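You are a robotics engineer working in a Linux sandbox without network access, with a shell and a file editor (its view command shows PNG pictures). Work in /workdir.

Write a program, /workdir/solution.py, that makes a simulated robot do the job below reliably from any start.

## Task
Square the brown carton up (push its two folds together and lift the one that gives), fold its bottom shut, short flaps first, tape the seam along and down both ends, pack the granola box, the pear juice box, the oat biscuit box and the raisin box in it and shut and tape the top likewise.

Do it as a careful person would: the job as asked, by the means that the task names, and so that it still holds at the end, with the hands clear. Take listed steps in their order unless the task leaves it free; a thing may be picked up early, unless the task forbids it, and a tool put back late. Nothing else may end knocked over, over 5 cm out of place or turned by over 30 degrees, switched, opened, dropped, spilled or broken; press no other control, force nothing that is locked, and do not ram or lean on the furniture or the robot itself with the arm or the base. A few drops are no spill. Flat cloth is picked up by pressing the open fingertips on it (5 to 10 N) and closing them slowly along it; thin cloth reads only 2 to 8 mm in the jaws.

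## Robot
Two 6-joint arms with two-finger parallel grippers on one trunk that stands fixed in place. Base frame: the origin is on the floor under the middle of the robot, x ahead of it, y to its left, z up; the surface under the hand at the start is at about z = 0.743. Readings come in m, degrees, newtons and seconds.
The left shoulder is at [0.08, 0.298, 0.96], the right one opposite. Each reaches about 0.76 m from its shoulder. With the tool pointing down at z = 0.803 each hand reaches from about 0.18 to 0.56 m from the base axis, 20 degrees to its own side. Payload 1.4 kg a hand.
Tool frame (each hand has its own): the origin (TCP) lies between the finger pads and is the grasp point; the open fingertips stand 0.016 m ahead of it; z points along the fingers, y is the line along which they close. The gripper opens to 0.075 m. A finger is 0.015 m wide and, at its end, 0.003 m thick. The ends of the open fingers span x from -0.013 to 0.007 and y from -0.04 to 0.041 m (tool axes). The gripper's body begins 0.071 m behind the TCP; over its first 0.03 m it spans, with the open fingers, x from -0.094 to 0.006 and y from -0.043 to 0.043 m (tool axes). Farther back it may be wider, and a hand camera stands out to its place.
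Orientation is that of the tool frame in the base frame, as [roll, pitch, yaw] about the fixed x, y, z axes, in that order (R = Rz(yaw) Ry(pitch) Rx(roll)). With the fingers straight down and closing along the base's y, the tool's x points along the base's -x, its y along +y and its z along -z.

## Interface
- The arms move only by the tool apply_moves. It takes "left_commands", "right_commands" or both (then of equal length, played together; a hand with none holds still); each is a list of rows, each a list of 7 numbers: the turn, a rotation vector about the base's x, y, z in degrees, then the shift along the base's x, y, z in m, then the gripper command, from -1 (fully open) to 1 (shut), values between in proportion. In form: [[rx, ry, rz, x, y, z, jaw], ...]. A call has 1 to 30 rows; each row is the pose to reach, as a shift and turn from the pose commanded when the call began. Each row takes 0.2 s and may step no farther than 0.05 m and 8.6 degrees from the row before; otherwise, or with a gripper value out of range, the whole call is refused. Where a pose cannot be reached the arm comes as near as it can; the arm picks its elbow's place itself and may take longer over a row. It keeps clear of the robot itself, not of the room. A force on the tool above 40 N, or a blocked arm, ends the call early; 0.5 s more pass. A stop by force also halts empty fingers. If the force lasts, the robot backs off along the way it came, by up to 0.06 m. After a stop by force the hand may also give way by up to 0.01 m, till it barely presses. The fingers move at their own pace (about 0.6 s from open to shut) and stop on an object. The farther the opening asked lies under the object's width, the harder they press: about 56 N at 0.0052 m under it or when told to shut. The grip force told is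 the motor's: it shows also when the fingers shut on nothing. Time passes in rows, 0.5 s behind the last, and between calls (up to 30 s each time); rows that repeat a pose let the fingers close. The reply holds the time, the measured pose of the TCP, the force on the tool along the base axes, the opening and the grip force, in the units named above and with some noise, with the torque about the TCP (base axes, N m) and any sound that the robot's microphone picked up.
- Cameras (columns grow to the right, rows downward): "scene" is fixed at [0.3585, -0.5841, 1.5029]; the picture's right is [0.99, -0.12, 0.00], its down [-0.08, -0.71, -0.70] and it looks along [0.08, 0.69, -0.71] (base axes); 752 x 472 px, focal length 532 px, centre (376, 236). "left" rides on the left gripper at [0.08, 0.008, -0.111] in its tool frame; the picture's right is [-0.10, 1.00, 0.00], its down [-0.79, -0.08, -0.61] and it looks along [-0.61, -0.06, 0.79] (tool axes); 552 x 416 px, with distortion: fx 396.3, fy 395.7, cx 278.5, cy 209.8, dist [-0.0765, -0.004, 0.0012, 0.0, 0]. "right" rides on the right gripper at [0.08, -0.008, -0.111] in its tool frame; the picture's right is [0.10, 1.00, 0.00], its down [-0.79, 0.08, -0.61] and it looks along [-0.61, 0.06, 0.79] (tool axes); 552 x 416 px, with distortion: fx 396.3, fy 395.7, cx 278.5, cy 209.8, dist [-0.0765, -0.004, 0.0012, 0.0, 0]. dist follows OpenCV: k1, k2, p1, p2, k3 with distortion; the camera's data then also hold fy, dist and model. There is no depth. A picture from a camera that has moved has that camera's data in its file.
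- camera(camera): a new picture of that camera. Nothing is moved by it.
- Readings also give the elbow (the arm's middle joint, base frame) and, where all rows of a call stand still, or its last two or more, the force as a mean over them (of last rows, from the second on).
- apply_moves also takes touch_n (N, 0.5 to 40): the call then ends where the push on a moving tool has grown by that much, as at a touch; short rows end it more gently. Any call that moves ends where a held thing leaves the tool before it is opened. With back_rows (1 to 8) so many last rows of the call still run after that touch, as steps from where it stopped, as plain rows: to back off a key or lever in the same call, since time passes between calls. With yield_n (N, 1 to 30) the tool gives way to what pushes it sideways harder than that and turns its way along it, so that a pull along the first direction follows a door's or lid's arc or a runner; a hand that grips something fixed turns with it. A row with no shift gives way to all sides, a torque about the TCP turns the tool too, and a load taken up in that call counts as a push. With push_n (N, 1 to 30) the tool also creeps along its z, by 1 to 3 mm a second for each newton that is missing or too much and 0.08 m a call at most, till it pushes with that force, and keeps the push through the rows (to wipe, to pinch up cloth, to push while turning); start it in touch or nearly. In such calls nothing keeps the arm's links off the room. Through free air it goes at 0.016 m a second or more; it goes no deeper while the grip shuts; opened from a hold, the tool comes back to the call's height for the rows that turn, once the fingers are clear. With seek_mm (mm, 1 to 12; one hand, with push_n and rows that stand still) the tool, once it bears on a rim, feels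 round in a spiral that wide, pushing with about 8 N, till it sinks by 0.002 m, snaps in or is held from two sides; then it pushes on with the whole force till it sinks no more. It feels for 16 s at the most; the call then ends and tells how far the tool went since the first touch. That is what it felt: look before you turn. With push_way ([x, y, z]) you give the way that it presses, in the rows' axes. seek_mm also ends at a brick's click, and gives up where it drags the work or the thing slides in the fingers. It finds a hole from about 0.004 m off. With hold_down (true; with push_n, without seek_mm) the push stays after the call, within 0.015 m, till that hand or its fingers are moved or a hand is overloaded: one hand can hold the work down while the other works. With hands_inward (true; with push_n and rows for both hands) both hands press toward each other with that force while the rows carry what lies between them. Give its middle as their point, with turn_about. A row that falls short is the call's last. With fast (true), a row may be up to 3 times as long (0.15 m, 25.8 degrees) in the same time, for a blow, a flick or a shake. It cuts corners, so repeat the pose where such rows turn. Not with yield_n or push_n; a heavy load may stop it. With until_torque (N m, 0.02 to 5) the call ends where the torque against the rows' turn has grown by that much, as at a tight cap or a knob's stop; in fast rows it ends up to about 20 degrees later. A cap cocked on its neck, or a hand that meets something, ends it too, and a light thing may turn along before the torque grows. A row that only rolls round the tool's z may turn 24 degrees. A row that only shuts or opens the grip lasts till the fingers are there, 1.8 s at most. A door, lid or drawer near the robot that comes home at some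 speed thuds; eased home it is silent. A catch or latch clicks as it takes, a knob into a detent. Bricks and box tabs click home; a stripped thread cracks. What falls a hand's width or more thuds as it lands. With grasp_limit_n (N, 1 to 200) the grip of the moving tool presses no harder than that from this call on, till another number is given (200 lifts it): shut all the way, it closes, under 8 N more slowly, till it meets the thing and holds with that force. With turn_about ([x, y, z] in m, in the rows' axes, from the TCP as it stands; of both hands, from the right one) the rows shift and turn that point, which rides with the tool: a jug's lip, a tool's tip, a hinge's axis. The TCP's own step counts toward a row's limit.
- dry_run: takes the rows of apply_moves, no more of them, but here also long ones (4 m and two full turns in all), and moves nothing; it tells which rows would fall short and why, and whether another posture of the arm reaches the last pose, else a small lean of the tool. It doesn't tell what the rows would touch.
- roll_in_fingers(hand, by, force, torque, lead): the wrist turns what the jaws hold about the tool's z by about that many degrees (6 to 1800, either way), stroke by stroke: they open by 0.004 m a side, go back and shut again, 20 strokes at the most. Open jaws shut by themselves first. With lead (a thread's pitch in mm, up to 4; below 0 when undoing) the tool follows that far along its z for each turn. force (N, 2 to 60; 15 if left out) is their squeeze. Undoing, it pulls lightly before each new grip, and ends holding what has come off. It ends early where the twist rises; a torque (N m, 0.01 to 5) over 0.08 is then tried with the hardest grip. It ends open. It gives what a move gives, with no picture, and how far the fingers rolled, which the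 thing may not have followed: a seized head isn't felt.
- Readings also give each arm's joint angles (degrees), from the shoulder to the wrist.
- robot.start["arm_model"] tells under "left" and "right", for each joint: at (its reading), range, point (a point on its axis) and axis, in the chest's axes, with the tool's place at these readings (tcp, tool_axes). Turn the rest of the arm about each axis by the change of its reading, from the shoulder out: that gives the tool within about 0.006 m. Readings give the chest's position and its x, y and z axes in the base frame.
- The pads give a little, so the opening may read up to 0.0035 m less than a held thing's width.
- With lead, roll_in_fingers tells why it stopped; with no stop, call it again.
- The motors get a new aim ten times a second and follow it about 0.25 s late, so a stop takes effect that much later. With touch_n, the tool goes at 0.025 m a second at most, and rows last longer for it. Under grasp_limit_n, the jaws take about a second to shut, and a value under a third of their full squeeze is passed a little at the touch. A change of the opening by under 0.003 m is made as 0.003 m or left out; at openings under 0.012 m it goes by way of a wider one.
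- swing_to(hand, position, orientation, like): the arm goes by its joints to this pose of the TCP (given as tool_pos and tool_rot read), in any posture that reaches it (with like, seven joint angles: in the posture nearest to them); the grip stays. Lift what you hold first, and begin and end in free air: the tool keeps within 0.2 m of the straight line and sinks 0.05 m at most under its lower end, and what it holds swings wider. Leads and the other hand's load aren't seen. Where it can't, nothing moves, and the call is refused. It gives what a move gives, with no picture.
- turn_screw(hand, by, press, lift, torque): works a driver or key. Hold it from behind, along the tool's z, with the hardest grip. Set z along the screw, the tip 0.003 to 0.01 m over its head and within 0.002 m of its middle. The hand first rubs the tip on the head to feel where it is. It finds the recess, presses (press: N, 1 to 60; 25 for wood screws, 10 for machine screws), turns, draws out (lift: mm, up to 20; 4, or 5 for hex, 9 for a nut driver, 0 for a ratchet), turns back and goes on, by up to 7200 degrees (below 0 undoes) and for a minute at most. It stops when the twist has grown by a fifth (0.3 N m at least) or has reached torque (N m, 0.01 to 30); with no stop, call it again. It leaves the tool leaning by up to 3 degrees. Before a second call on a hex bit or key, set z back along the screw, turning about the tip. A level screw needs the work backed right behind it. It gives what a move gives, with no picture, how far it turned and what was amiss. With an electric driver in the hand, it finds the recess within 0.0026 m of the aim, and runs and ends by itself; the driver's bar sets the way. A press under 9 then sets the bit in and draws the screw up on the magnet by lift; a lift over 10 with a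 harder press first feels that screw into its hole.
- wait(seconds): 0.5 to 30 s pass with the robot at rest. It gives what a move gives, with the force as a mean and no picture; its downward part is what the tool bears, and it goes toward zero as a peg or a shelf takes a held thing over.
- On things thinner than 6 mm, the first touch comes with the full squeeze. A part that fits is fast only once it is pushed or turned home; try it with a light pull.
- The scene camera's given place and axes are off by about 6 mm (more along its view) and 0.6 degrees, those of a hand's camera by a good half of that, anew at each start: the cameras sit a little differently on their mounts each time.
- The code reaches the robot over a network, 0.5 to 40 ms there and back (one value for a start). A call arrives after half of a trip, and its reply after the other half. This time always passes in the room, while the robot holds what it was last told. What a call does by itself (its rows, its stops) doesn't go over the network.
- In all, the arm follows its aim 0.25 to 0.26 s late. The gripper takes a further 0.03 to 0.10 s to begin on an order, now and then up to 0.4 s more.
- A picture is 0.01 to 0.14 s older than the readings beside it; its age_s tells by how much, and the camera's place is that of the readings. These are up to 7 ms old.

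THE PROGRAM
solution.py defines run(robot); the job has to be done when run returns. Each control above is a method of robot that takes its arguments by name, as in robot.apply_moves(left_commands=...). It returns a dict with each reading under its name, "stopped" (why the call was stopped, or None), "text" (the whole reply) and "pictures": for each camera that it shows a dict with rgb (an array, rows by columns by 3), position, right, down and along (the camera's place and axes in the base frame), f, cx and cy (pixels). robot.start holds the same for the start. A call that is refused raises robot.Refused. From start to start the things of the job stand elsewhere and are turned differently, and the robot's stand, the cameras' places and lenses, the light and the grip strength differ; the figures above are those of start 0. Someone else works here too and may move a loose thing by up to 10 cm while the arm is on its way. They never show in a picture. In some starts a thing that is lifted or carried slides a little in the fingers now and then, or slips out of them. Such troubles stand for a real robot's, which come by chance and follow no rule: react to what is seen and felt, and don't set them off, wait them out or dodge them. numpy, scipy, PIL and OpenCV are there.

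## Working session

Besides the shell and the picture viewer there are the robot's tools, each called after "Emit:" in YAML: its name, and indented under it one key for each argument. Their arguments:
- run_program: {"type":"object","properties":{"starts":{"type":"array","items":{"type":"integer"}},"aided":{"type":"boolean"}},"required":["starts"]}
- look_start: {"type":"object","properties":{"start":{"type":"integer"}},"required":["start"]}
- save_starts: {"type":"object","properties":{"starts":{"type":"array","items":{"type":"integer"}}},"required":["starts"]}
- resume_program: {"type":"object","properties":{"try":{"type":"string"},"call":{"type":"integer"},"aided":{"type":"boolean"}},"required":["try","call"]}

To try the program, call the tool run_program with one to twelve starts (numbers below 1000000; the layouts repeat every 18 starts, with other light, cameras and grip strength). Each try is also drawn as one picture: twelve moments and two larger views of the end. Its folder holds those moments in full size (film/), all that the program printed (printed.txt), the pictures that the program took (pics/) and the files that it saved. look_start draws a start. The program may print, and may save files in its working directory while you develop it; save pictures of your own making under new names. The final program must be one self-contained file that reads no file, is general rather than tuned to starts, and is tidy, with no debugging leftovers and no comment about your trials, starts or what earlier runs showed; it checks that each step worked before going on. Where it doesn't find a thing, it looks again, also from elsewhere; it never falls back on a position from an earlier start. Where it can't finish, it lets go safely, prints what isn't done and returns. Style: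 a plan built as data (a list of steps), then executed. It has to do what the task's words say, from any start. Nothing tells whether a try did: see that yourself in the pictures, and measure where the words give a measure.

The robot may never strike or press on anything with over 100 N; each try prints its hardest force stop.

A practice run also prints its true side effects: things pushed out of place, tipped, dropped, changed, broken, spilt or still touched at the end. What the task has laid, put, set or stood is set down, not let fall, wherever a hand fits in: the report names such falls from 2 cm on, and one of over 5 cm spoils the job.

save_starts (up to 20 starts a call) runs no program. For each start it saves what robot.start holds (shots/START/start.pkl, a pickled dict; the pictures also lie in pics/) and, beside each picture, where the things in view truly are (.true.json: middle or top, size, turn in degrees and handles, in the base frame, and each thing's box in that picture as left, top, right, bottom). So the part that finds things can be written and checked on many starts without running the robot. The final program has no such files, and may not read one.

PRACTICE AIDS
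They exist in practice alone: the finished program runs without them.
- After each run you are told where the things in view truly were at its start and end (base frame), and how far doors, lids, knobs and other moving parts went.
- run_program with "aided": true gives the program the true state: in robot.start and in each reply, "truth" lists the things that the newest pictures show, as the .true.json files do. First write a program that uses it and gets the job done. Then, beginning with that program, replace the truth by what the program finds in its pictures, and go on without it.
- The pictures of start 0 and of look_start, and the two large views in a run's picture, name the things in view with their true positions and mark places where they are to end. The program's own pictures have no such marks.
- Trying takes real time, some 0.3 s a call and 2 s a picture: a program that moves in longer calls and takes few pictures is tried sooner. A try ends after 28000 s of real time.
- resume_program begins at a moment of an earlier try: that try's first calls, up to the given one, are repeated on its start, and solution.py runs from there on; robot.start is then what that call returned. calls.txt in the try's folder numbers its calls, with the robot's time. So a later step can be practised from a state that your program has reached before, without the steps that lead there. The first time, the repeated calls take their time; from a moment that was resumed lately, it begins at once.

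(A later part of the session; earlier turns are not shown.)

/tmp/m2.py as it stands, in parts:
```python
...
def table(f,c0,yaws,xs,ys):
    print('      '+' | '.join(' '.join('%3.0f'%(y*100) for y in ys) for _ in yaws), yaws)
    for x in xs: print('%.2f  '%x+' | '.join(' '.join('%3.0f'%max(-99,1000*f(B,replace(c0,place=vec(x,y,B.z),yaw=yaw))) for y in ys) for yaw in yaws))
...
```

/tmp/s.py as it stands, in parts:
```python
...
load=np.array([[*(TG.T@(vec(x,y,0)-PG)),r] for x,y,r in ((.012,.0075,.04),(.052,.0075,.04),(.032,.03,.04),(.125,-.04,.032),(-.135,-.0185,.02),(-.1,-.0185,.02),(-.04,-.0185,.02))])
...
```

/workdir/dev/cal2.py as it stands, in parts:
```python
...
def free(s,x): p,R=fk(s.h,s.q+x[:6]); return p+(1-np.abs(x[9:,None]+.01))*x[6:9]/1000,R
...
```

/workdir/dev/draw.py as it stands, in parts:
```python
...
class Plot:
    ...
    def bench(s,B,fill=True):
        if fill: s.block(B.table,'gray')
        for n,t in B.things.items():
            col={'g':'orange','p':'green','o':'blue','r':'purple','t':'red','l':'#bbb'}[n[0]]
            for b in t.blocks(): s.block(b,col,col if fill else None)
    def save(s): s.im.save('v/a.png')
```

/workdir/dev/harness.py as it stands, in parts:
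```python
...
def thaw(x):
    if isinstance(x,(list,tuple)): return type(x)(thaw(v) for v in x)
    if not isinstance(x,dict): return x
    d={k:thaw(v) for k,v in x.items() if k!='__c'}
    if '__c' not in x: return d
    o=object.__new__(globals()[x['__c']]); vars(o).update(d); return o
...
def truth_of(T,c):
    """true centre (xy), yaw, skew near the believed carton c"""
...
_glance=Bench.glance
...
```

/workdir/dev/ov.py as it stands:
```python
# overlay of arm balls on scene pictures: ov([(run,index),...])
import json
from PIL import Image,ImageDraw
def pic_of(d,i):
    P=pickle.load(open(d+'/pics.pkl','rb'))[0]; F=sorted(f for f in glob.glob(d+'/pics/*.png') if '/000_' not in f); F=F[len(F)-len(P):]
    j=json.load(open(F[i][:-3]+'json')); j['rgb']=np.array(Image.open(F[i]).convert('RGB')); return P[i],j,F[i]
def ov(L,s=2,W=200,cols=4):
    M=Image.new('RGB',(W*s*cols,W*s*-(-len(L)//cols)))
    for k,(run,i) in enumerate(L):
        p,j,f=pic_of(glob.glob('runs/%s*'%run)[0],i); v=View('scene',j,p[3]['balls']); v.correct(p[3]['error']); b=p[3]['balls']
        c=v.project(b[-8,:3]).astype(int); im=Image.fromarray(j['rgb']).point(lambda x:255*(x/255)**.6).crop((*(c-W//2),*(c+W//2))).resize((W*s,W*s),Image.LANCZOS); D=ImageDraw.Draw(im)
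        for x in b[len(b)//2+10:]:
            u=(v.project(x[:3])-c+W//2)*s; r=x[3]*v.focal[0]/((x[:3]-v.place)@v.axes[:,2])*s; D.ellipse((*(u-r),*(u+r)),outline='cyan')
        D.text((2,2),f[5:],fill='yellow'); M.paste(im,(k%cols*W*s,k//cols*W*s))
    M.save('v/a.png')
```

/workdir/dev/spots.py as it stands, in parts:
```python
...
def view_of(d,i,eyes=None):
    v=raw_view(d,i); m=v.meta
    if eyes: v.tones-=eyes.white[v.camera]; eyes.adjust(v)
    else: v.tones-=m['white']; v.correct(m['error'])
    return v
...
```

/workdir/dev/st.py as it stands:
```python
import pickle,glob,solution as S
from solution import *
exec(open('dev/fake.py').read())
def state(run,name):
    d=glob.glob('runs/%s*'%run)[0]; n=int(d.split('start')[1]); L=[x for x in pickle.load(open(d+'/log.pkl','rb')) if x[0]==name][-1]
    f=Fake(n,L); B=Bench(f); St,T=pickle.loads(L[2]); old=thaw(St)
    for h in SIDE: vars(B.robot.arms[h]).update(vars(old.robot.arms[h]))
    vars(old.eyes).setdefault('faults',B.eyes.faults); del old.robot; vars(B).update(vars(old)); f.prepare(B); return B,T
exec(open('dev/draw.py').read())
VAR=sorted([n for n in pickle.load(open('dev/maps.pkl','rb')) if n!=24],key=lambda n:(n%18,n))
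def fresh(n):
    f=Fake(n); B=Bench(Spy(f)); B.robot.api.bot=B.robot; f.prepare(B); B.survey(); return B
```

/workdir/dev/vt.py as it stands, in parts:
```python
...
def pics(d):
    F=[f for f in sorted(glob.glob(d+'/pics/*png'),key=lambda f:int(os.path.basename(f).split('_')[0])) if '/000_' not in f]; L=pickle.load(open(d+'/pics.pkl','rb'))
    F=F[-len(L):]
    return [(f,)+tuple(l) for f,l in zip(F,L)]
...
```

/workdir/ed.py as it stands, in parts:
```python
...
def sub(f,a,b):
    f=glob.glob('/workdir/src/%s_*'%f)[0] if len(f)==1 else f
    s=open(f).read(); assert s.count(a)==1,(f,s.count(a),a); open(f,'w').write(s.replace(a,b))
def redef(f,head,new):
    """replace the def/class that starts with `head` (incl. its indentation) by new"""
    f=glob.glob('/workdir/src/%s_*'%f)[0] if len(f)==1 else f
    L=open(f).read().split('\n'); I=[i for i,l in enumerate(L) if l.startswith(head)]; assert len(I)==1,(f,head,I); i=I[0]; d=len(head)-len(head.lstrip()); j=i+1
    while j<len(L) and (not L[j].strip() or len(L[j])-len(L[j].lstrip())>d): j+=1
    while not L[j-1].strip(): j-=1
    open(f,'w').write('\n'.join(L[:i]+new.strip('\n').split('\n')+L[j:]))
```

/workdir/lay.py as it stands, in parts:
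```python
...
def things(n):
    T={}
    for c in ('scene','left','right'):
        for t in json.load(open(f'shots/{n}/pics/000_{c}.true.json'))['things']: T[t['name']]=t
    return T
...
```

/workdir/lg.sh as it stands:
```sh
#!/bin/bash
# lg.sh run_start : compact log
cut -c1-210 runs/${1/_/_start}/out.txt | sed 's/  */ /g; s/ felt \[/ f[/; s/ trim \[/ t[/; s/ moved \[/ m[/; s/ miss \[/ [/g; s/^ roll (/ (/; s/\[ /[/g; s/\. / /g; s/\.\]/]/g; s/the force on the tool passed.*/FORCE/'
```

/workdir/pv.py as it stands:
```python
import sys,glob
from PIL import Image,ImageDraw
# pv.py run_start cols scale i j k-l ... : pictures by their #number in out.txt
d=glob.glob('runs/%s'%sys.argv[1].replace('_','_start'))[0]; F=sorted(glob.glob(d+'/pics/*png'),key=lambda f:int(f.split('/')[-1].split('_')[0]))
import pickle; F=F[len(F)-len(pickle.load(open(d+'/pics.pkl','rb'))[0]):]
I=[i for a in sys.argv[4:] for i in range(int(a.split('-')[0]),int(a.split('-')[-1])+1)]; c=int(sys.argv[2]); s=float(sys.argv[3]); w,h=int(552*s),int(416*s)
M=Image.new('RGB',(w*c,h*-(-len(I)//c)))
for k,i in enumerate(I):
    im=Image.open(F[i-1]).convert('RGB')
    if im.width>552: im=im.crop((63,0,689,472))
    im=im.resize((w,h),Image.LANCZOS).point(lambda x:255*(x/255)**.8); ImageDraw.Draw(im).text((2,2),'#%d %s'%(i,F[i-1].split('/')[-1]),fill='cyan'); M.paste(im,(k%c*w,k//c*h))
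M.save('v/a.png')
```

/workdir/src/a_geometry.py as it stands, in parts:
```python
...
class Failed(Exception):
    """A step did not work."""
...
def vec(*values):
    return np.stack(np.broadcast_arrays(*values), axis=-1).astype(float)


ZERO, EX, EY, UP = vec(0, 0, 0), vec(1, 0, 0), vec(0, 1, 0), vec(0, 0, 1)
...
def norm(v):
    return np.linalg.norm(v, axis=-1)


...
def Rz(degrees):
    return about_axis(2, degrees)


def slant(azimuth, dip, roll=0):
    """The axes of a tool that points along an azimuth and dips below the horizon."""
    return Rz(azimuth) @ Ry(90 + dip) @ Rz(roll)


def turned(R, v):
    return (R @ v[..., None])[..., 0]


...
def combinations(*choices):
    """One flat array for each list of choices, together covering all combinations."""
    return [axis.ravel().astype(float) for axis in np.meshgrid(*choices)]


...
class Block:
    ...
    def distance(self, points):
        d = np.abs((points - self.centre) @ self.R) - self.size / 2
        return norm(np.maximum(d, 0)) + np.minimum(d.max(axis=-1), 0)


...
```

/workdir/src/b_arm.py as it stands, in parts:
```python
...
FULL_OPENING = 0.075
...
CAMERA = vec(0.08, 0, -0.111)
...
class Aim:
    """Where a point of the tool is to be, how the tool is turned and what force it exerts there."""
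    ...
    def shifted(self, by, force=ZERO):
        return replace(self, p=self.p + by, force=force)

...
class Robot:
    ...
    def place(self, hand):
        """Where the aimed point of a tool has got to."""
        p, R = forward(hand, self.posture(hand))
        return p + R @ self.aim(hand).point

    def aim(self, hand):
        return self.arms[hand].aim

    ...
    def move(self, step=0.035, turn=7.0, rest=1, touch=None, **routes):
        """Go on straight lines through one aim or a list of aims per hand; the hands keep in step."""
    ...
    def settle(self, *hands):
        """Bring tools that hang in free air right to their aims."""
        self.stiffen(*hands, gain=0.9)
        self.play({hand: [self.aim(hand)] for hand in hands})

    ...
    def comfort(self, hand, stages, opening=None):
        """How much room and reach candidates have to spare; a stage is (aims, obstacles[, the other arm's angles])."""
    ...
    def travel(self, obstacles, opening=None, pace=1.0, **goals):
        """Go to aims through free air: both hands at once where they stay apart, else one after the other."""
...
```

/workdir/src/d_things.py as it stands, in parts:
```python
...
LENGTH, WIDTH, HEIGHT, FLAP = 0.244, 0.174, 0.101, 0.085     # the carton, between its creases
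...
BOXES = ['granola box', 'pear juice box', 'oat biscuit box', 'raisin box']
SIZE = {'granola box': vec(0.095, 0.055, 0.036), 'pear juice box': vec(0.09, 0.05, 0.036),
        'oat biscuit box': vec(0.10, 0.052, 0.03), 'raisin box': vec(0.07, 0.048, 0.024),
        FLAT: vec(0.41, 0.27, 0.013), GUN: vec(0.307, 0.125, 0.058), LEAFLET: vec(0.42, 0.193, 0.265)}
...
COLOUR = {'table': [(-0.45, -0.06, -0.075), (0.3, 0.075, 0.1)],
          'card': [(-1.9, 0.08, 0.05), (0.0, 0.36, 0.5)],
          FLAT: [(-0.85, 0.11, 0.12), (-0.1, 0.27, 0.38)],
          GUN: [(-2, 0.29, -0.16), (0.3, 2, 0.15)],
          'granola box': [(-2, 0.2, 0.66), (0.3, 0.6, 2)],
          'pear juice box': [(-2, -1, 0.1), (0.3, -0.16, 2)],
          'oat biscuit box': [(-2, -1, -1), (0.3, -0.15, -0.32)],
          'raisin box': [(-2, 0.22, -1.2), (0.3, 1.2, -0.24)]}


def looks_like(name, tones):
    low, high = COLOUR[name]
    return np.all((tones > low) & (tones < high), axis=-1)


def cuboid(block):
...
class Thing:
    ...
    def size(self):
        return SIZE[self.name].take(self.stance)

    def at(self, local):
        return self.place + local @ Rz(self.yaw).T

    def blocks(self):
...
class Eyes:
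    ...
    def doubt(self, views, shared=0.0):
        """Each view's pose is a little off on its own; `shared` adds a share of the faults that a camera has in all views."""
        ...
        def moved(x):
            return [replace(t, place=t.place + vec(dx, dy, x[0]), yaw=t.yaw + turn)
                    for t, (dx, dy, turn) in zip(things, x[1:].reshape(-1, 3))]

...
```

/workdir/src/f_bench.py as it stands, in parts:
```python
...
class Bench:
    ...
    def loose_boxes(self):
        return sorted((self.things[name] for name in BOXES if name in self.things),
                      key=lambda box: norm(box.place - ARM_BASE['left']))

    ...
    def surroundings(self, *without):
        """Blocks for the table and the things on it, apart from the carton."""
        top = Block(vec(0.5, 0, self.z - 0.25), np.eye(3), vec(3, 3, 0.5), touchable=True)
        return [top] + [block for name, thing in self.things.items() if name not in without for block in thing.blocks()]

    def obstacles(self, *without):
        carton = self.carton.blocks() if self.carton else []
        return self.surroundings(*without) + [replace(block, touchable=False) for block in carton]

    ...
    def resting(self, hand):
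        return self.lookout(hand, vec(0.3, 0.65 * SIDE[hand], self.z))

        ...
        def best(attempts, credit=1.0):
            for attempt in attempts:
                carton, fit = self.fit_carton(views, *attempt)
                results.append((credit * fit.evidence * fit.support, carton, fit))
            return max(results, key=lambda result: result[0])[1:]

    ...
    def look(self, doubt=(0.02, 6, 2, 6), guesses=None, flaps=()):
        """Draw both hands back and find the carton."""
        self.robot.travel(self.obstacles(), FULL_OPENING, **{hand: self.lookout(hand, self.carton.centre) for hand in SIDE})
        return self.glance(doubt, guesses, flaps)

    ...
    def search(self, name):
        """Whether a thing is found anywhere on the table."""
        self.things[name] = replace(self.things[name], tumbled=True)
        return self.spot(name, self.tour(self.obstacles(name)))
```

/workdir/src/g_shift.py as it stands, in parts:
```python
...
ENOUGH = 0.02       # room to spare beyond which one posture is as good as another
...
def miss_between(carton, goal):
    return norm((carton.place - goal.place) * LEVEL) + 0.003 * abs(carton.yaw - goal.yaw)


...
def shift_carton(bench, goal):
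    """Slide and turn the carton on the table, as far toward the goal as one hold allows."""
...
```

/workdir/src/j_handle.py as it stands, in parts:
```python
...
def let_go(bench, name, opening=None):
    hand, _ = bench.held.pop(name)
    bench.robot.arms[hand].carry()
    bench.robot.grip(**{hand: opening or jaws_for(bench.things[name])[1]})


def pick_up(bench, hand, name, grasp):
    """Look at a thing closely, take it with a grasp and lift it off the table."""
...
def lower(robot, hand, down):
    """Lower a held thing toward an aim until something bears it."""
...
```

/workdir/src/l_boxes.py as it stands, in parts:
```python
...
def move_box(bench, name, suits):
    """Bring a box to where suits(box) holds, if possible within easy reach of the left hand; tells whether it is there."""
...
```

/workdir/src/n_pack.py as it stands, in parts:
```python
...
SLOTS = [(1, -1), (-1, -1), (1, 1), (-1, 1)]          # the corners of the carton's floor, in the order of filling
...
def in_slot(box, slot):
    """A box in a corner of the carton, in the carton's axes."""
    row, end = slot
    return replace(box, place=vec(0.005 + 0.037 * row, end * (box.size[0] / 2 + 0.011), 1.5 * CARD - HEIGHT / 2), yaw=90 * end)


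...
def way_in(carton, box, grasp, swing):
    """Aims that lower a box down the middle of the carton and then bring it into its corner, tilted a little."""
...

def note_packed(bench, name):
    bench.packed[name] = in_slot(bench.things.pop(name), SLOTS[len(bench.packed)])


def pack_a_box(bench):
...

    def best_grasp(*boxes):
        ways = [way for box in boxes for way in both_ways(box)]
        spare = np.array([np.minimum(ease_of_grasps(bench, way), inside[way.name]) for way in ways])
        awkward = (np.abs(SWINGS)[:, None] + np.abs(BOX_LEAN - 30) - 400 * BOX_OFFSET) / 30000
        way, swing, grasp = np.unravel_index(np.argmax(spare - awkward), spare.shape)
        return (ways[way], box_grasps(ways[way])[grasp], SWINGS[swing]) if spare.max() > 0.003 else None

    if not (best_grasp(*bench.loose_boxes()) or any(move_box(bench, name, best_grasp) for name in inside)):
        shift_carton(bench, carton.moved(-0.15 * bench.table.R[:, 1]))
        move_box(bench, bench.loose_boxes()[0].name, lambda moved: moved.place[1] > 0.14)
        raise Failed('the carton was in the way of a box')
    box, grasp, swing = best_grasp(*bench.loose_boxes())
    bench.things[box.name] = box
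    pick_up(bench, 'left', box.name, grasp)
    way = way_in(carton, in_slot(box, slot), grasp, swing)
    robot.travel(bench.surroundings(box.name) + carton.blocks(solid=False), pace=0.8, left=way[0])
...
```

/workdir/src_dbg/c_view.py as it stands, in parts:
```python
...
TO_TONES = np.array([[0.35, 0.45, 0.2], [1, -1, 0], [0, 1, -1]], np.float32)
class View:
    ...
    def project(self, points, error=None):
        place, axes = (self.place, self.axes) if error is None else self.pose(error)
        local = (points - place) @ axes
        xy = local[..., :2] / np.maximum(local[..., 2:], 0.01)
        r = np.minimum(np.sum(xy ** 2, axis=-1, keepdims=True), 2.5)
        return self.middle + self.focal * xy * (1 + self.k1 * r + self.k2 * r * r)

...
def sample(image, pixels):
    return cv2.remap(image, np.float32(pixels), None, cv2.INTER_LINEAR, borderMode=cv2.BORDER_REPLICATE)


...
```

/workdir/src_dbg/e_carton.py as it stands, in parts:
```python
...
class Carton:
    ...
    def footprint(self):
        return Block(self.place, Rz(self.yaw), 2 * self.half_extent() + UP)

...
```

View /workdir/v/a.png

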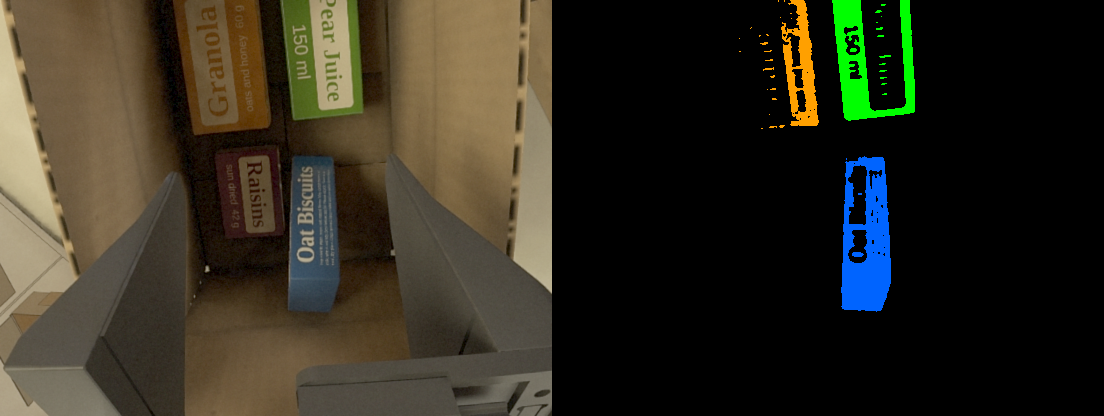

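```bash
cd /workdir && cat > dev/t.py <<'EOF'
exec(open('dev/spots.py').read())
d='runs/120_start212'
B,T=state('120_start212','pack3')
v=view_of(d,60)
tones=(np.log(cv2.GaussianBlur(np.float32(v.rgb),(0,0),2)+1)@TO_TONES.T-v.meta['white'])*(0,1,1)
for n in BOXES:
    x=v.truth.get(n); c=vec(*x['centre']); c[2]=x['foot_top_z'][1]
    g=c+turned(Rz(x['yaw']),vec(*combinations(np.linspace(-.45,.45,20),np.linspace(-.45,.45,12)),0)*SIZE[n])
    t=sample(np.float32(tones),v.project(g)[None])[0]
    print(n,looks_like(n,t).mean().round(2),np.percentile(t,(10,30,50,70,90),axis=0).T.round(2).tolist()[1:])
for u,w in ((230,260),(200,200),(360,200),(370,120),(150,100),(450,100),(250,330)): print((u,w),v.rgb[w,u],tones[w,u].round(2))
M=np.zeros((*v.free.shape,3),np.uint8)
for n,col in zip(BOXES,((255,160,0),(0,255,0),(0,100,255),(255,0,255))): M[looks_like(n,tones)]=col
Image.fromarray(np.hstack([np.uint8(255*(v.rgb/255)**.6),M])).save('v/a.png')
EOF
python3 -c "exec(open('dev/t.py').read())"; grep -n -A6 "def slant" src/*.py
```

```text
granola box 0.31 [[0.27, 0.34, 0.5, 0.56, 0.68], [0.41, 0.51, 0.87, 1.2, 1.77]]
pear juice box 0.5 [[-0.44, -0.29, -0.16, 0.01, 0.05], [0.14, 0.21, 0.6, 1.23, 1.57]]
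oat biscuit box 0.36 [[-0.45, -0.28, 0.08, 0.32, 0.6], [-0.54, -0.4, -0.1, 0.42, 0.65]]
raisin box 0.02 [[0.25, 0.32, 0.49, 0.7, 1.01], [-0.07, 0.07, 0.23, 0.28, 0.35]]
(230, 260) [6 3 1] [-0.    0.48  0.56]
(200, 200) [2 0 0] [-0.    0.51  0.37]
(360, 200) [8 3 0] [-0.    0.61  0.68]
(370, 120) [47 32 14] [-0.    0.26  0.47]
(150, 100) [33 20  6] [-0.    0.41  0.77]
(450, 100) [98 70 34] [-0.    0.22  0.35]
(250, 330) [43 29 17] [-0.    0.27  0.27]
src/a_geometry.py:85:def slant(azimuth, dip, roll=0):
src/a_geometry.py-86-    """The axes of a tool that points along an azimuth and dips below the horizon."""
src/a_geometry.py-87-    return Rz(azimuth) @ Ry(90 + dip) @ Rz(roll)
src/a_geometry.py-88-
src/a_geometry.py-89-
src/a_geometry.py-90-def turned(R, v):
src/a_geometry.py-91-    return (R @ v[..., None])[..., 0]
```

View /workdir/v/a.png

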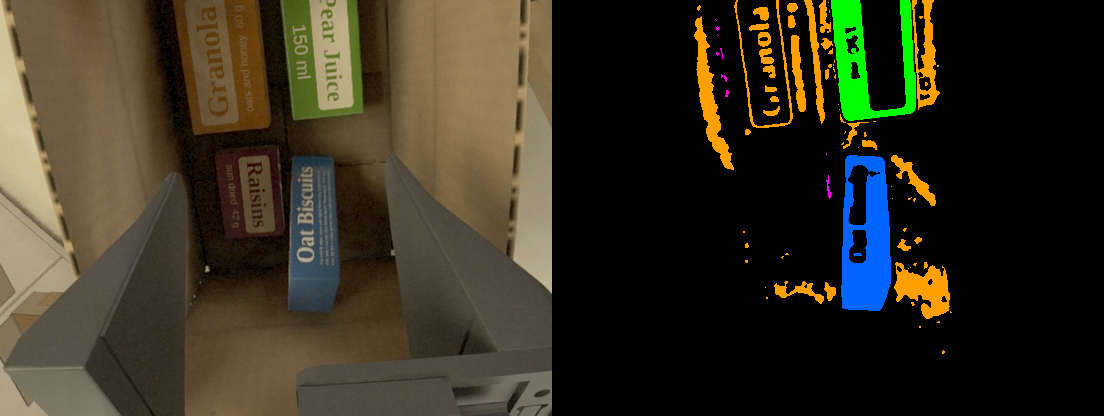

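```bash
cd /workdir && cat > /tmp/e.py <<'EOF'
exec(open('ed.py').read())
sub('d','''

def looks_like(name, tones):
    low, high = COLOUR[name]
''','''
SHADED_COLOUR = {**COLOUR, 'granola box': [(-3, 0.3, 0.55), (0.3, 0.8, 2)], 'raisin box': [(-3, 0.33, -1.2), (0.3, 1.2, -0.05)]}


def looks_like(name, tones, colours=COLOUR):
    low, high = colours[name]
''')
sub('d','''1.2, -0.24)]}

''','''1.2, -0.24)]}
''')
redef('n','def note_packed(','''
def share_inside(bench, name):
    """The share of the carton's floor on which a box's colour shows from above."""
    carton = bench.carton
    side, swivel = combinations((-90, 90), (0, -20, 20))
    R = slant(carton.yaw + side + swivel, 120)
    aims = Aim(carton.at(0, 0, 0.31) - R @ CAMERA, R, point=ZERO)
    spare = bench.robot.comfort('left', [(aims, bench.surroundings())], FULL_OPENING)
    bench.robot.travel(bench.obstacles(), FULL_OPENING, left=aims[np.argmax(np.minimum(spare, ENOUGH))], right=bench.resting('right'))
    view = bench.view('left')
    x, y = combinations(np.linspace(-0.45, 0.45, 40), np.linspace(-0.47, 0.47, 56))
    return looks_like(name, sample(view.tones, view.project(carton.at(x * WIDTH, y * LENGTH, -0.015))[None]), SHADED_COLOUR).mean()


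def account_for(bench, name, let_go_inside):
    """Note a box that has left the jaws as packed, unless it lies on the table or is lost; tells whether it is packed."""
    if share_inside(bench, name) > 0.008 or (not bench.search(name) and let_go_inside):
        bench.packed[name] = in_slot(bench.things.pop(name), SLOTS[len(bench.packed)])
    return name in bench.packed


def put_in(bench, box, way):
    """Take a held box along a way into the carton, let it go there and draw the hand out."""
    robot, carton = bench.robot, bench.carton
    robot.travel(bench.surroundings(box.name) + carton.blocks(solid=False), pace=0.8, left=way[0])
    robot.settle('left')
    robot.move(step=0.015, turn=4, left=way[1:-1])
    robot.settle('left')
    lower(robot, 'left', way[-1])
    if robot.place('left')[2] > way[-1].p[2] + 0.018:
        off_the_wall = -0.012 * np.sign(box.place[1]) * carton.R[:, 1]
        robot.move(step=0.01, left=way[-2].shifted(off_the_wall))
        lower(robot, 'left', way[-1].shifted(off_the_wall))
    if norm(robot.place('left') - robot.aim('left').p) > 0.03:
        raise Failed(f'the {box.name} does not get down into the carton')
    let_go(bench, box.name, box.size[1] + 0.009)
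    robot.move(step=0.02, left=way[-2::-1])
''')
s=open('src/n_pack.py').read(); i=s.index("    if not (best_grasp(*bench.loose_boxes()) or")
s=s[:i]+'''    if not best_grasp(*bench.loose_boxes()):
        if not any(move_box(bench, name, best_grasp) for name in inside):
            shift_carton(bench, carton.moved(-0.15 * bench.table.R[:, 1]))
            move_box(bench, bench.loose_boxes()[0].name, lambda moved: moved.place[1] > 0.14)
            raise Failed('the carton was in the way of a box')
        bench.look()
    box, grasp, swing = best_grasp(*bench.loose_boxes(), least=-1)
    bench.things[box.name] = box
    pick_up(bench, 'left', box.name, grasp)
    put_in(bench, in_slot(box, slot), way_in(bench.carton, in_slot(box, slot), grasp, swing))
    if not account_for(bench, box.name, True):
        raise Failed(f'the {box.name} is not in the carton')
    bench.look()
'''
open('src/n_pack.py','w').write(s)
EOF
echo; ./lg.sh 119_11 | cut -c1-190 | tail -45; cat src/h_square.py
```

```text
== mark fail1 279.7 cpu 64
 see#68 t=298 [0.281 -0.118] yaw -29 skew -88 n0 f0 l0 r0 sup 0.65/77 | err [2 1 -2] 0 wall 2.0 
== mark rec1 297.5 cpu 64
 > choose_station (0.28 -0.12 -29) -> (0.33 -0.08 -10) spare 0.010 
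 > pick_up raisin box (0.57 0.03 -28) off -0.015 dip 45
 spot True rais 3,1,-0 | z -1
 spot True rais 1,-2,-0 | z -1
 > put_down (0.45 0.25 -67)
square the carton up: there is no way to slide the carton
== mark fail2 327.7 cpu 77
 see#75 t=349 [0.281 -0.118] yaw -29 skew -88 n0 f0 l0 r0 sup 0.65/76 | err [2 1 -2] -0 wall 2.0 
== mark rec2 348.6 cpu 78
 > choose_station (0.28 -0.12 -29) -> (0.33 -0.08 -10) spare 0.013 
 > pick_up raisin box (0.45 0.25 -67) off -0.015 dip 50
 spot True rais 3,4,1 | z -1
 spot True rais 5,2,0 | z -1
 > put_down (0.70 0.23 -36)
square the carton up: there is no way to slide the carton
== mark fail3 380.0 cpu 92
 see#82 t=403 [0.28 -0.118] yaw -29 skew -88 n0 f0 l0 r0 sup 0.65/77 | err [1 1 -2] 0 wall 2.0 
== mark rec3 402.6 cpu 92
 > choose_station (0.28 -0.12 -29) -> (0.33 -0.08 -10) spare 0.016 
square the carton up: there is no way to slide the carton
== mark fail4 402.6 cpu 105
 see#85 t=423 [0.281 -0.118] yaw -29 skew -88 n0 f0 l0 r0 sup 0.65/77 | err [2 1 -2] 0 wall 2.0 
== mark rec4 423.0 cpu 105
 > choose_station (0.28 -0.12 -29) -> (0.33 -0.08 -10) spare 0.018 
 > plan_shift (0.28 -0.12 -29) -> (0.33 -0.08 -17)
 !! 443.3 apply_moves ["right hand out of reach, approached as far as the arm can: row 11 (row 11: the arm would meet the robot's body; short by 0.004 m and 1.0 degrees)"]
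 !! 444.8 apply_moves ["right hand out of reach, approached as far as the arm can: row 1 (row 1: the arm would meet the robot's body; short by 0.005 m and 0.0 degrees)"]
 !! 446.3 apply_moves ["right hand out of reach, approached as far as the arm can: row 1 (row 1: the arm would meet the robot's body; short by 0.004 m and 0.0 degrees)"]
 see#88 t=460 [0.327 -0.078] yaw -16 skew -88 n0 f0 l0 r0 sup 0.73/92 | err [2 1 -2] -0 wall 2.0 
 peek#91 t=511 | err [43 162 0] -10 wall 92.6 
square the carton up: the carton does not look as expected
== mark fail5 510.6 cpu 121
 peek#94 t=520 | err [43 162 0] -10 wall 92.6 
recover: the carton does not look as expected
== mark fail6 520.4 cpu 123
 peek#97 t=530 | err [43 162 0] -10 wall 92.6 
recover: the carton does not look as expected
== mark fail7 530.0 cpu 124
 peek#100 t=540 | err [43 162 0] -10 wall 92.6 
recover: the carton does not look as expected
GAVE UP (Failed) at square
== mark end 539.5 cpu 126


# ---------------------------------------------------------------- squaring the carton and turning it

FOLDING_PLACE, TAPING_PLACE = (0.43, -0.06, 0), (0.43, -0.15, 46)      # x, y and yaw that suit the arms
PADDLE = vec(0.006, 0, 0.012)      # the narrow side of the shut fingertips
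RUN_UP = 0.035                     # how far the right hand comes, pushing the carton up to the left one at the last
OUT_OF_SQUARE = 24                 # as much skew as the short flaps take out when they are folded


def at_folds(flat, wall, force=0.0, gap=0.0):
    """Aims at both folds of a carton that lay flat, once its right wall has risen by an angle."""
    R = Rz(flat.yaw)
    left = flat.place + R @ vec(0, 0.207, 0)
    right = flat.place + R @ vec(0, -0.037 - gap - 0.17 * cos(wall), 0.17 * sin(wall))
    push = unit(left - right) * force
    paddle = R @ Rx(max(-25, 8 - 0.35 * wall)) @ Ry(-0.15 * wall) @ slant(0.2 * max(0, wall - 60) - 75, 90)
    wrist_roll = inverse('right', right - paddle @ PADDLE, paddle)[0][5]
    paddle = paddle @ Rz(np.clip(Q_MAX[5] - 11 - wrist_roll, -0.3 * wall, 0))
    return {'left': Aim(left, R @ slant(-65, 42, -70), -push * LEVEL - 7 * UP),
            'right': Aim(right - 0.006 * UP * min(1, wall / 8), paddle, push - 4 * UP * (wall == 0), PADDLE)}


def spring_open(robot, stages):
    """Push the folds together and lift the right one until the carton gives."""
    def span():
        return norm(robot.place('left') - robot.place('right'))

    robot.follow(stages(*((0, force) for force in np.linspace(0, 8, 14))), step=0.004)
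    at_first = span()
    if at_first < 0.38:
        raise Failed('the fingertips miss the folds')
    for lift, force in ((8, 30), (12, 33), (16, 36)):
        pressing = [(lift, force - less) for less in (20, 10, 5, 2, *[0] * 6)]
        robot.follow(stages(*pressing, (lift + 4, force - 4), (lift + 8, force - 10), (lift + 14, 15), (36, 10)), step=0.012)
        if span() > at_first + 0.03:
            robot.halt('they no longer push')
        if span() < 0.33:
            raise Failed('a fingertip slips off its fold')
        if span() < at_first - 0.009:
            return
        robot.follow(stages((20, 10), (0, 8)), step=0.012)
    raise Failed('the carton does not give')


def raise_walls(bench, flat):
    """Bring the lying carton's short walls upright, with the left fingertip as a stop at its lower fold."""
    robot, leftward = bench.robot, flat.R[:, 1]
    begin = 0 if bench.carton.flat else max(0, 80 + bench.carton.skew)
    rise = land_on_table(bench, at_folds(flat, begin, gap=RUN_UP))

    def stages(*schedule):
        return [{hand: aim.shifted(rise[hand] * (hand == 'left' or wall == 0), aim.force)
                 for hand, aim in at_folds(flat, wall, force).items()} for wall, force in schedule]

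    if begin < 5:
        spring_open(robot, stages)
    else:
        robot.follow(stages((begin, 3)), step=0.005)
    bench.carton = replace(flat.moved(0.085 * leftward), skew=10.0)
    robot.follow(stages(*((wall, 10 - 0.06 * wall) for wall in np.linspace(max(begin, 42), 100, 7))), step=0.012)
    robot.move(right=replace(robot.aim('right'), force=2 * leftward - 8 * UP))        # or its bottom would slide out
    robot.move(left=[robot.aim('left').shifted(away * leftward + up * UP) for away, up in ((0.02, 0.01), (0.05, 0.07), (0.15, 0.18))])


def set_creases(bench, flat):
    """Push the right wall well past upright and hold it there, so that it springs back to square."""
    robot, leftward = bench.robot, flat.R[:, 1]

    def paddle(wall, slide=0.025, force=ZERO):
        return replace(at_folds(flat.moved(slide * leftward), wall)['right'], force=force)

    robot.move(right=[paddle(105 + 35 * k ** 1.2, 0.04 * k - 0.015, -7 * UP) for k in np.linspace(0, 1, 5)], step=0.012, rest=25)
    bench.carton = replace(flat.moved(0.15 * leftward), skew=0.0)
    robot.move(right=[paddle(wall) for wall in np.linspace(135, 70, 5)], step=0.01)
    robot.move(right=robot.aim('right').shifted(0.03 * UP - 0.05 * leftward))


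def flattened(carton):
    """Where a lying carton would be if it fell flat and were pushed a little to the left."""
    return replace(carton.moved((0.012 - WIDTH / 2 * (1 + sin(carton.skew))) * carton.R[:, 1]), skew=FOLDED_FLAT)


def room_to_square(bench, carton):
    flat, leftward = flattened(carton), carton.R[:, 1]
    tube = replace(flat.moved(0.15 * leftward), skew=0.0)
    stages = [at_folds(flat, 0, gap=RUN_UP), *(at_folds(flat, wall) for wall in (0, 50, 100, 140))]
    spare = min(*(bench.robot.comfort(hand, [(stage[hand].shifted(-0.01 * UP), bench.surroundings()[1:]) for stage in stages], 0.0)[0]
                  for hand in SIDE), bench.free_round(flat.moved(0.09 * leftward), on_table=False), bench.free_round(tube))
    return spare if spare < 0 else min(spare, max(room_to_stand(bench, tube), 0.002))


def square_up(bench):
    if bench.carton.flat:
        bring_carton(bench, (0.45, -0.2, 0), room_to_square)
    if bench.carton.skew < -OUT_OF_SQUARE:
        flat = flattened(bench.carton)
        raise_walls(bench, flat)
        set_creases(bench, flat)
        guesses = [replace(bench.carton.moved(slid * flat.R[:, 1]), skew=skew)
                   for slid in (0, 0.1) for skew in (0.0, -15.0, -35.0, -55.0)]
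        bench.look((0.02, 6, 6, 2), guesses + [flat])
    if bench.carton.skew < -OUT_OF_SQUARE:
        raise Failed('the carton springs back')


def pinch_flap(bench, hand, before, pinch):
    robot = bench.robot
    robot.travel(bench.obstacles(), 0.05, **{OTHER[hand]: bench.resting(OTHER[hand]), hand: before})
    robot.settle(hand)
    robot.move(step=0.015, **{hand: pinch})
    robot.grip(**{hand: 0.0})
    if not 0.001 < robot.opening(hand) < 0.01:
        robot.grip(**{hand: 0.05})
        raise Failed('the flap is not between the fingers')


def on_far_flap(carton, hand, pitch, out=0.0):
    """A hand's aim for pinching the far long flap; its fingers are pitched as if the carton were."""
    side = SIDE[hand]
    return Aim(carton.at(WIDTH / 2, -0.06 * side, HEIGHT / 2 + FLAP - 0.022 + out),
               Rz(carton.yaw) @ Ry(pitch) @ Rx(30 * side) @ Rz(90 * side), point=ZERO)


def raising(hand, lying, standing):
    """A hand's aims for standing the carton up: before the pinch, along the arc, down, and after it."""
    start, end, z = on_far_flap(lying, hand, 103), on_far_flap(standing, hand, 169), lying.place[2]
    aims = [on_far_flap(lying, hand, 110, 0.05).shifted(0.008 * UP)]
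    for k in np.linspace(0, 1, 9):
        p = (start.p + (end.p - 0.027 * standing.R[:, 0] - start.p) * k * k) * LEVEL
        aims.append(replace(start.toward(end, k), p=p + (z + (end.p[2] - z) * sin(70 * k) + (start.p[2] - z) * cos(70 * k)) * UP))
    return aims + [end.shifted(-0.007 * standing.R[:, 0]),
                   on_far_flap(standing, hand, 160).shifted(standing.R @ vec(-0.027, 0.05 * SIDE[hand], 0.06))]


def plan_raising(bench, lying):
    """The room to spare, the hand that stands the carton up, and where: as near as may be to where it is folded."""
    nearest, best = replace(lying.moved(-0.03 * direction(lying.yaw)), tip=0.0), (-1.0, None, None)
    for share, (hand, x, y) in itertools.product((1, 0.5, 0), (('right', 0.41, -0.07), ('left', 0.38, 0.01))):
        standing = nearest.toward(replace(nearest, place=vec(x, y, bench.z), yaw=0.0), share, share)
        other = bench.robot.arms[OTHER[hand]].solve(bench.resting(OTHER[hand]))
        stages = [(aim, bench.surroundings(), other) for aim in raising(hand, lying, standing)[::2]]
        spare = min(bench.free_round(standing), bench.free_round(replace(lying.toward(standing, 0.4, 0.4), tip=lying.tip)) + 0.005,
                    bench.robot.comfort(hand, stages, 0.05)[0])
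        best = max(best, (spare, hand, standing), key=lambda option: option[0])
        if spare > 0.016:
            break
    return best


def room_to_stand(bench, lying):
    return plan_raising(bench, lying)[0]


def stand_up(bench):
    """Lift the lying carton by its upper flap until it stands with that end up."""
    robot = bench.robot
    if bench.carton.tip:
        bring_carton(bench, (bench.carton.place[0], -0.07, 0), room_to_stand)
        _, hand, standing = plan_raising(bench, bench.carton)
        before, pinch, *arc, down, after = raising(hand, bench.carton, standing)
        pinch_flap(bench, hand, before, pinch)
        robot.relax(hand)
        bench.carton = standing
        robot.move(turn=5, step=0.02, rest=0, **{hand: arc})
        robot.move(step=0.008, rest=2, **{hand: down})
        robot.grip(**{hand: 0.05})
        robot.move(**{hand: after})
        bench.look()
    if bench.carton.tip:
        raise Failed('the carton still lies on its side')
```

```bash
cd /workdir && python3 pv.py 119_11 3 0.8 86-91; ./lg.sh 119_11 | head -24 | cut -c1-170; ls runs/119_start11/film
```

```text
== mark survey 23.1 cpu 14
gran 1,1,-6 | pear 1,0,0 | oat -0,0,0 | rais 3,1,-1 | tape 4,2,-0 | leaf -0,1,-0 | z -1 [-0 1 0 1.6 0.6 -1.3] [-0.1 -0.1 0.8 4.5 0.9 2.5]
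 peek#18 t=23 | err [-2 -0 -2] -0 wall 2.0 
 > choose_station (0.28 -0.17 -59) -> (0.35 -0.06 -5) spare 0.016 
 > choose_station (0.28 -0.17 -59) -> (0.35 -0.06 -5) spare 0.016 
 > drag oat biscuit box (0.63 -0.07 142) -> (0.60 -0.06 142) right z [0.46 0.19 -0.87] nx -0.00
 spot True oat 6,2,-1 | z -1
 spot True oat 6,4,-1 | z -1
 spot True oat 7,2,0 | z -1
 spot True oat 8,5,-1 | z -1
 > pick_up oat biscuit box (0.59 -0.06 321) off 0.000 dip 45
 spot True oat 4,-1,0 | z -1
 spot True oat 3,-3,0 | z -1
 > put_down (0.55 0.29 -1)
 > drag granola box (0.69 0.02 8) -> (0.68 0.10 8) left z [0.7 -0.31 -0.64] nx -0.00
 spot True gran 5,-3,-0 | z -1
 spot True gran 1,-2,0 | z -1
 spot True gran -1,-2,0 | z -1
 spot False gran -3,22,1 | z -1
 spot False gran -7,51,1 | z -1
 spot False gran -9,64,1 | z -1
 spot True gran 1,-1,0 | z -1
 > drag granola box (0.69 0.03 13) -> (0.67 0.11 13) left z [0.59 -0.25 -0.77] nx -0.00
 spot True gran 5,-3,-1 | z -1
00_0s.png
01_55s.png
02_79s.png
03_113s.png
04_147s.png
05_195s.png
06_296s.png
07_344s.png
08_380s.png
09_423s.png
10_511s.png
11_540s.png
```

View /workdir/v/a.png

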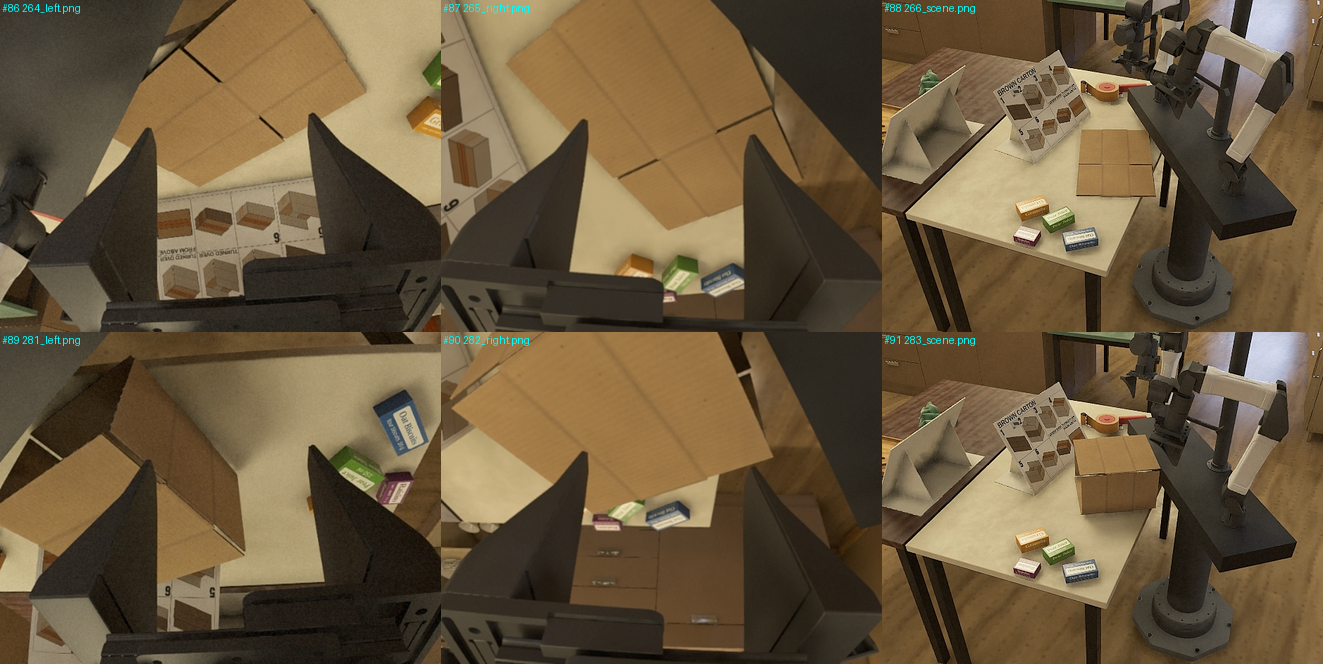

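```bash
cd /workdir && cat >> /tmp/e.py <<'EOF'
sub('n','''        bench.look()
    box, grasp, swing = best_grasp(*bench.loose_boxes(), least=-1)
''','''        bench.look()
        if miss_between(bench.carton, carton) > 0.025 or not best_grasp(*bench.loose_boxes()):
            raise Failed('the carton has been moved')
    box, grasp, swing = best_grasp(*bench.loose_boxes())
''')
sub('f','''        for guess in {guess.tip: guess for guess in guesses[::-1]}.values():
            if fit.support < (0.62 if carton.flat else 0.5):
                carton, fit = best((replace(guess, place=guess.place + vec(x, y, 0), yaw=guess.yaw + turn), (0.025, 10, *doubt[2:]))
                                   for x, y, turn in itertools.product((-0.07, 0, 0.07), (-0.07, 0, 0.07), (-20, 0, 20)))
''','''        for reach, guess in itertools.product((0.07, 0.15), {guess.tip: guess for guess in guesses[::-1]}.values()):
            if fit.support < (0.62 if carton.flat else 0.5):
                carton, fit = best((replace(guess.moved(reach * vec(x, y, 0)), yaw=guess.yaw + 20 * turn), (0.025, 10, *doubt[2:]))
                                   for x, y, turn in itertools.product((-1, 0, 1), repeat=3))
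''')
sub('y','''            if not bench.search(name) and name in BOXES and over_opening:
                note_packed(bench, name)
''','''            if name in BOXES and packing:
                account_for(bench, name, inside)
            else:
                bench.search(name)
''')
sub('y','''    over_opening = carton and carton.based and not carton.tip and carton.footprint().distance(robot.place('left')) < 0.03
''','''    packing = carton and carton.based and not carton.tip
    inside = packing and norm(robot.place('left') - carton.centre) < 0.14 and carton.footprint().distance(robot.place('left')) < 0
''')
EOF
python3 /tmp/e.py && NOFAKE=1 python3 mk.py p 14 && grep -n -A8 "class Block" src/a_geometry.py | tail -5; grep -n -A4 "def distance(" src/a_geometry.py; cat src/g_shift.py; cat > dev/t.py <<'EOF'
exec(open('dev/spots.py').read())
import time
d='runs/119_start11'
B,T=state('119_start11','fail5')
looks=pickle.load(open(d+'/pics.pkl','rb'))[1]
for n,fr in looks[-4:]:
    c,a,k=thaw(fr); B.carton=c; V={v.camera:v for v in (view_of(d,n+i) for i in range(3))}; B.view=V.get
    t0=time.time()
    try: _,fit=S._glance(B,*a,**k); print(n,B.carton.place,B.carton.yaw,B.carton.skew,fit.support,time.time()-t0)
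    except Failed as e: print(e)
print(truth_of(V['scene'].truth,B.carton))
EOF
python3 -c "exec(open('dev/t.py').read())"
```

```text
112-    size: np.ndarray
113-    touchable: bool = False       # whether the fingers are meant to come right up to it
114-
115-    def distance(self, points):
116-        d = np.abs((points - self.centre) @ self.R) - self.size / 2
115:    def distance(self, points):
116-        d = np.abs((points - self.centre) @ self.R) - self.size / 2
117-        return norm(np.maximum(d, 0)) + np.minimum(d.max(axis=-1), 0)
118-
119-


# ---------------------------------------------------------------- moving the carton between two fingertips

ENOUGH = 0.02       # room to spare beyond which one posture is as good as another
HOLDABLE = 0.005    # the least room with which the fingertips hold the carton well


def slips(aims):
    """Which fingertips would meet the card with their narrow side, which does not grip."""
    return np.abs(aims.R[..., 0] @ unit(aims.force)) > 0.2


def side_of(carton, bearing, aside):
    """Where a fingertip meets the side of the carton that faces a bearing, and which way it pushes."""
    height = 0.0 if carton.flat else carton.centre[2] - carton.place[2] + 0.02 * abs(cos(carton.tip))
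    spot = Rz(bearing) @ vec(1, aside, 0) * (carton if carton.flat else replace(carton, skew=0.0)).half_extent()
    return carton.place + Rz(carton.yaw) @ spot + height * UP, -direction(carton.yaw + bearing)


def two_tip_hold(bench, path, bearing, aside=0.0):
    """The best way for both hands to hold the carton along a path, the left one on the side facing a bearing."""
    robot, stages, least = bench.robot, [{} for _ in path], 1.0
    swivel, dip, roll, share = combinations(range(-90, 91, 15), (25, 40, 55, 70, 85), (0, 180), (0, 0.5, 1))
    for hand, facing in (('left', bearing), ('right', bearing + 180)):
        tests = []
        for carton, stage in zip(path, stages):
            spot, inward = side_of(carton, facing, aside * SIDE[hand])
            R = slant(path[0].yaw + facing + 180 + swivel + share * (carton.yaw - path[0].yaw), dip)
            other = robot.arms['left'].joints(stage['left'])[0] if stage else None
            tests.append((Aim(spot, R @ Rz(heading(inward @ R) + 90 + roll), inward), bench.surroundings() + carton.blocks(), other))
        ends = [(aims.shifted(-0.03 * aims.force), *rest) for aims, *rest in (tests[0], tests[-1])]
        spare = robot.comfort(hand, tests + ends, 0.0)
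        # A tip that leans into its push rises as the wrist gives, and would slip over a flat carton.
        awkward = np.abs(cos(swivel) * sin(2 * dip)) / 100 if path[0].flat else np.abs(dip - 45) / 30000
        best = np.argmax(np.minimum(spare, ENOUGH) - awkward - np.abs(swivel) / 30000)
        least = min(least, spare[best], bench.from_edge(ends[0][0].p) if path[0].flat else 1.0)
        for stage, (aims, *_) in zip(stages, tests):
            stage[hand] = aims[best]
    return least, stages


def miss_between(carton, goal):
    return norm((carton.place - goal.place) * LEVEL) + 0.003 * abs(carton.yaw - goal.yaw)


def plan_shift(bench, goal):
    """The path that brings the carton nearest to the goal in one hold, and the hands' aims along it."""
    start, things = bench.carton, bench.surroundings()[1:]
    spots = [replace(goal, place=goal.place + vec(x, y, 0)) for x, y in ((0, 0), (-0.06, 0), (-0.1, 0.06))]
    paths = [[start.toward(spot, shift * min(1, k * haste), turn * k ** haste) for k in np.linspace(0, 1, 5)]
             for spot in spots for shift, turn, haste in zip(*combinations((1, 0.5), (1, 0.65, 0.35, 0), (1, 2)))]
    options, asides = [], (0, 0.65, -0.65) if start.flat else (0,)
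    bearings = (90, 0, 180) if start.flat or start.tip != -90 else (90,)
    for path in sorted(paths, key=lambda path: miss_between(path[-1], goal)):
        gaps = [distance_to(things, carton.outline() + 0.01 * UP).min() for carton in path]
        if (min(gaps) < min(0.008, gaps[0] - 0.003) or bench.from_edge(path[-1].place) < 0.06
                or miss_between(path[-1], goal) > 0.9 * miss_between(start, goal)):
            continue
        for aside, bearing in itertools.product(asides, bearings):
            options.append((*two_tip_hold(bench, path, bearing, aside), path))
            if options[-1][0] > (3 if start.flat else 1) * HOLDABLE:
                return options[-1][1:]
    if not options or max(option[0] for option in options) < 0:
        raise Cramped('there is no way to slide the carton')
    return max(options, key=lambda option: option[0])[1:]


def each(stage, change):
    return {hand: change(aim) for hand, aim in stage.items()}


def land_on_table(bench, stage):
    """Bring shut fingertips down on the table; gives how far above their aims they come to rest."""
    robot = bench.robot
    robot.travel(bench.obstacles(), 0.0, **each(stage, lambda aim: aim.shifted(0.07 * UP)))
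    robot.move(step=0.012, rest=0, **each(stage, lambda aim: aim.shifted(0.035 * UP)))
    robot.move(step=0.004, rest=2, **each(stage, lambda aim: aim.shifted(-0.008 * UP)))
    return {hand: (robot.place(hand) - aim.p) * UP for hand, aim in stage.items()}


def shift_carton(bench, goal):
    """Slide and turn the carton on the table, as far toward the goal as one hold allows."""
    robot, carton = bench.robot, bench.carton
    stages, path = plan_shift(bench, replace(carton, place=goal.place, yaw=goal.yaw))
    beside = each(stages[0], lambda aim: aim.shifted(-0.028 * aim.force))
    if carton.flat:
        rise = land_on_table(bench, beside)
        stages = [{hand: aim.shifted(rise[hand], aim.force) for hand, aim in stage.items()} for stage in stages]
    else:
        robot.travel(bench.obstacles(), 0.0, **beside)
    squeeze, press = (7, 3 * UP) if carton.flat else (3.5 + 2.5 * carton.based + len(bench.packed), ZERO)
    held = [each(stage, lambda aim: replace(aim, force=squeeze * aim.force - press)) for stage in stages]
    robot.follow([each(held[0], lambda aim: replace(aim, force=share * aim.force)) for share in np.linspace(0, 1, 8)], step=0.005)
    off, inward = {hand: robot.place(hand) - held[0][hand].p for hand in SIDE}, stages[0]['left'].force
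    shoved = sum(off.values()) / 2 @ inward * inward
    ends = {hand: held[-1][hand].p + Rz(path[-1].yaw - carton.yaw) @ (off[hand] - shoved) for hand in SIDE}
    bench.carton = path[-1]
    robot.follow(held[1:], step=0.014)
    for _ in range(3):
        lag = {hand: (ends[hand] - robot.place(hand)) * LEVEL for hand in SIDE}
        if not 0.004 < max(map(norm, lag.values())) < 0.07:
            break
        robot.move(step=0.008, **{hand: robot.aim(hand).shifted(lag[hand], robot.aim(hand).force) for hand in SIDE})
    robot.move(step=0.012, **each(stages[-1], lambda aim: aim.shifted(-0.03 * aim.force)))
    robot.move(rest=0, **each(stages[-1], lambda aim: aim.shifted(0.03 * (UP - aim.force))))
    bench.look()
88 [ 0.331 -0.081  0.748] -7.230556570977278 2.5151160720978414 0.6658822811755771 3.6139235496520996
91 [ 0.331 -0.081  0.748] -7.152574680647211 2.4742793958144444 0.6740971636634218 3.2506370544433594
94 [ 0.331 -0.081  0.748] -7.192714356700318 2.498157409028477 0.6729484953980223 3.3012473583221436
97 [ 0.331 -0.081  0.748] -7.2405859371705255 2.5185292665243657 0.6763580434599592 3.1965842247009277
{'p': array([ 0.33 , -0.085,  0.837]), 'wall': 92.6, 'yaw': np.float64(-6.911227119024691)}
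```

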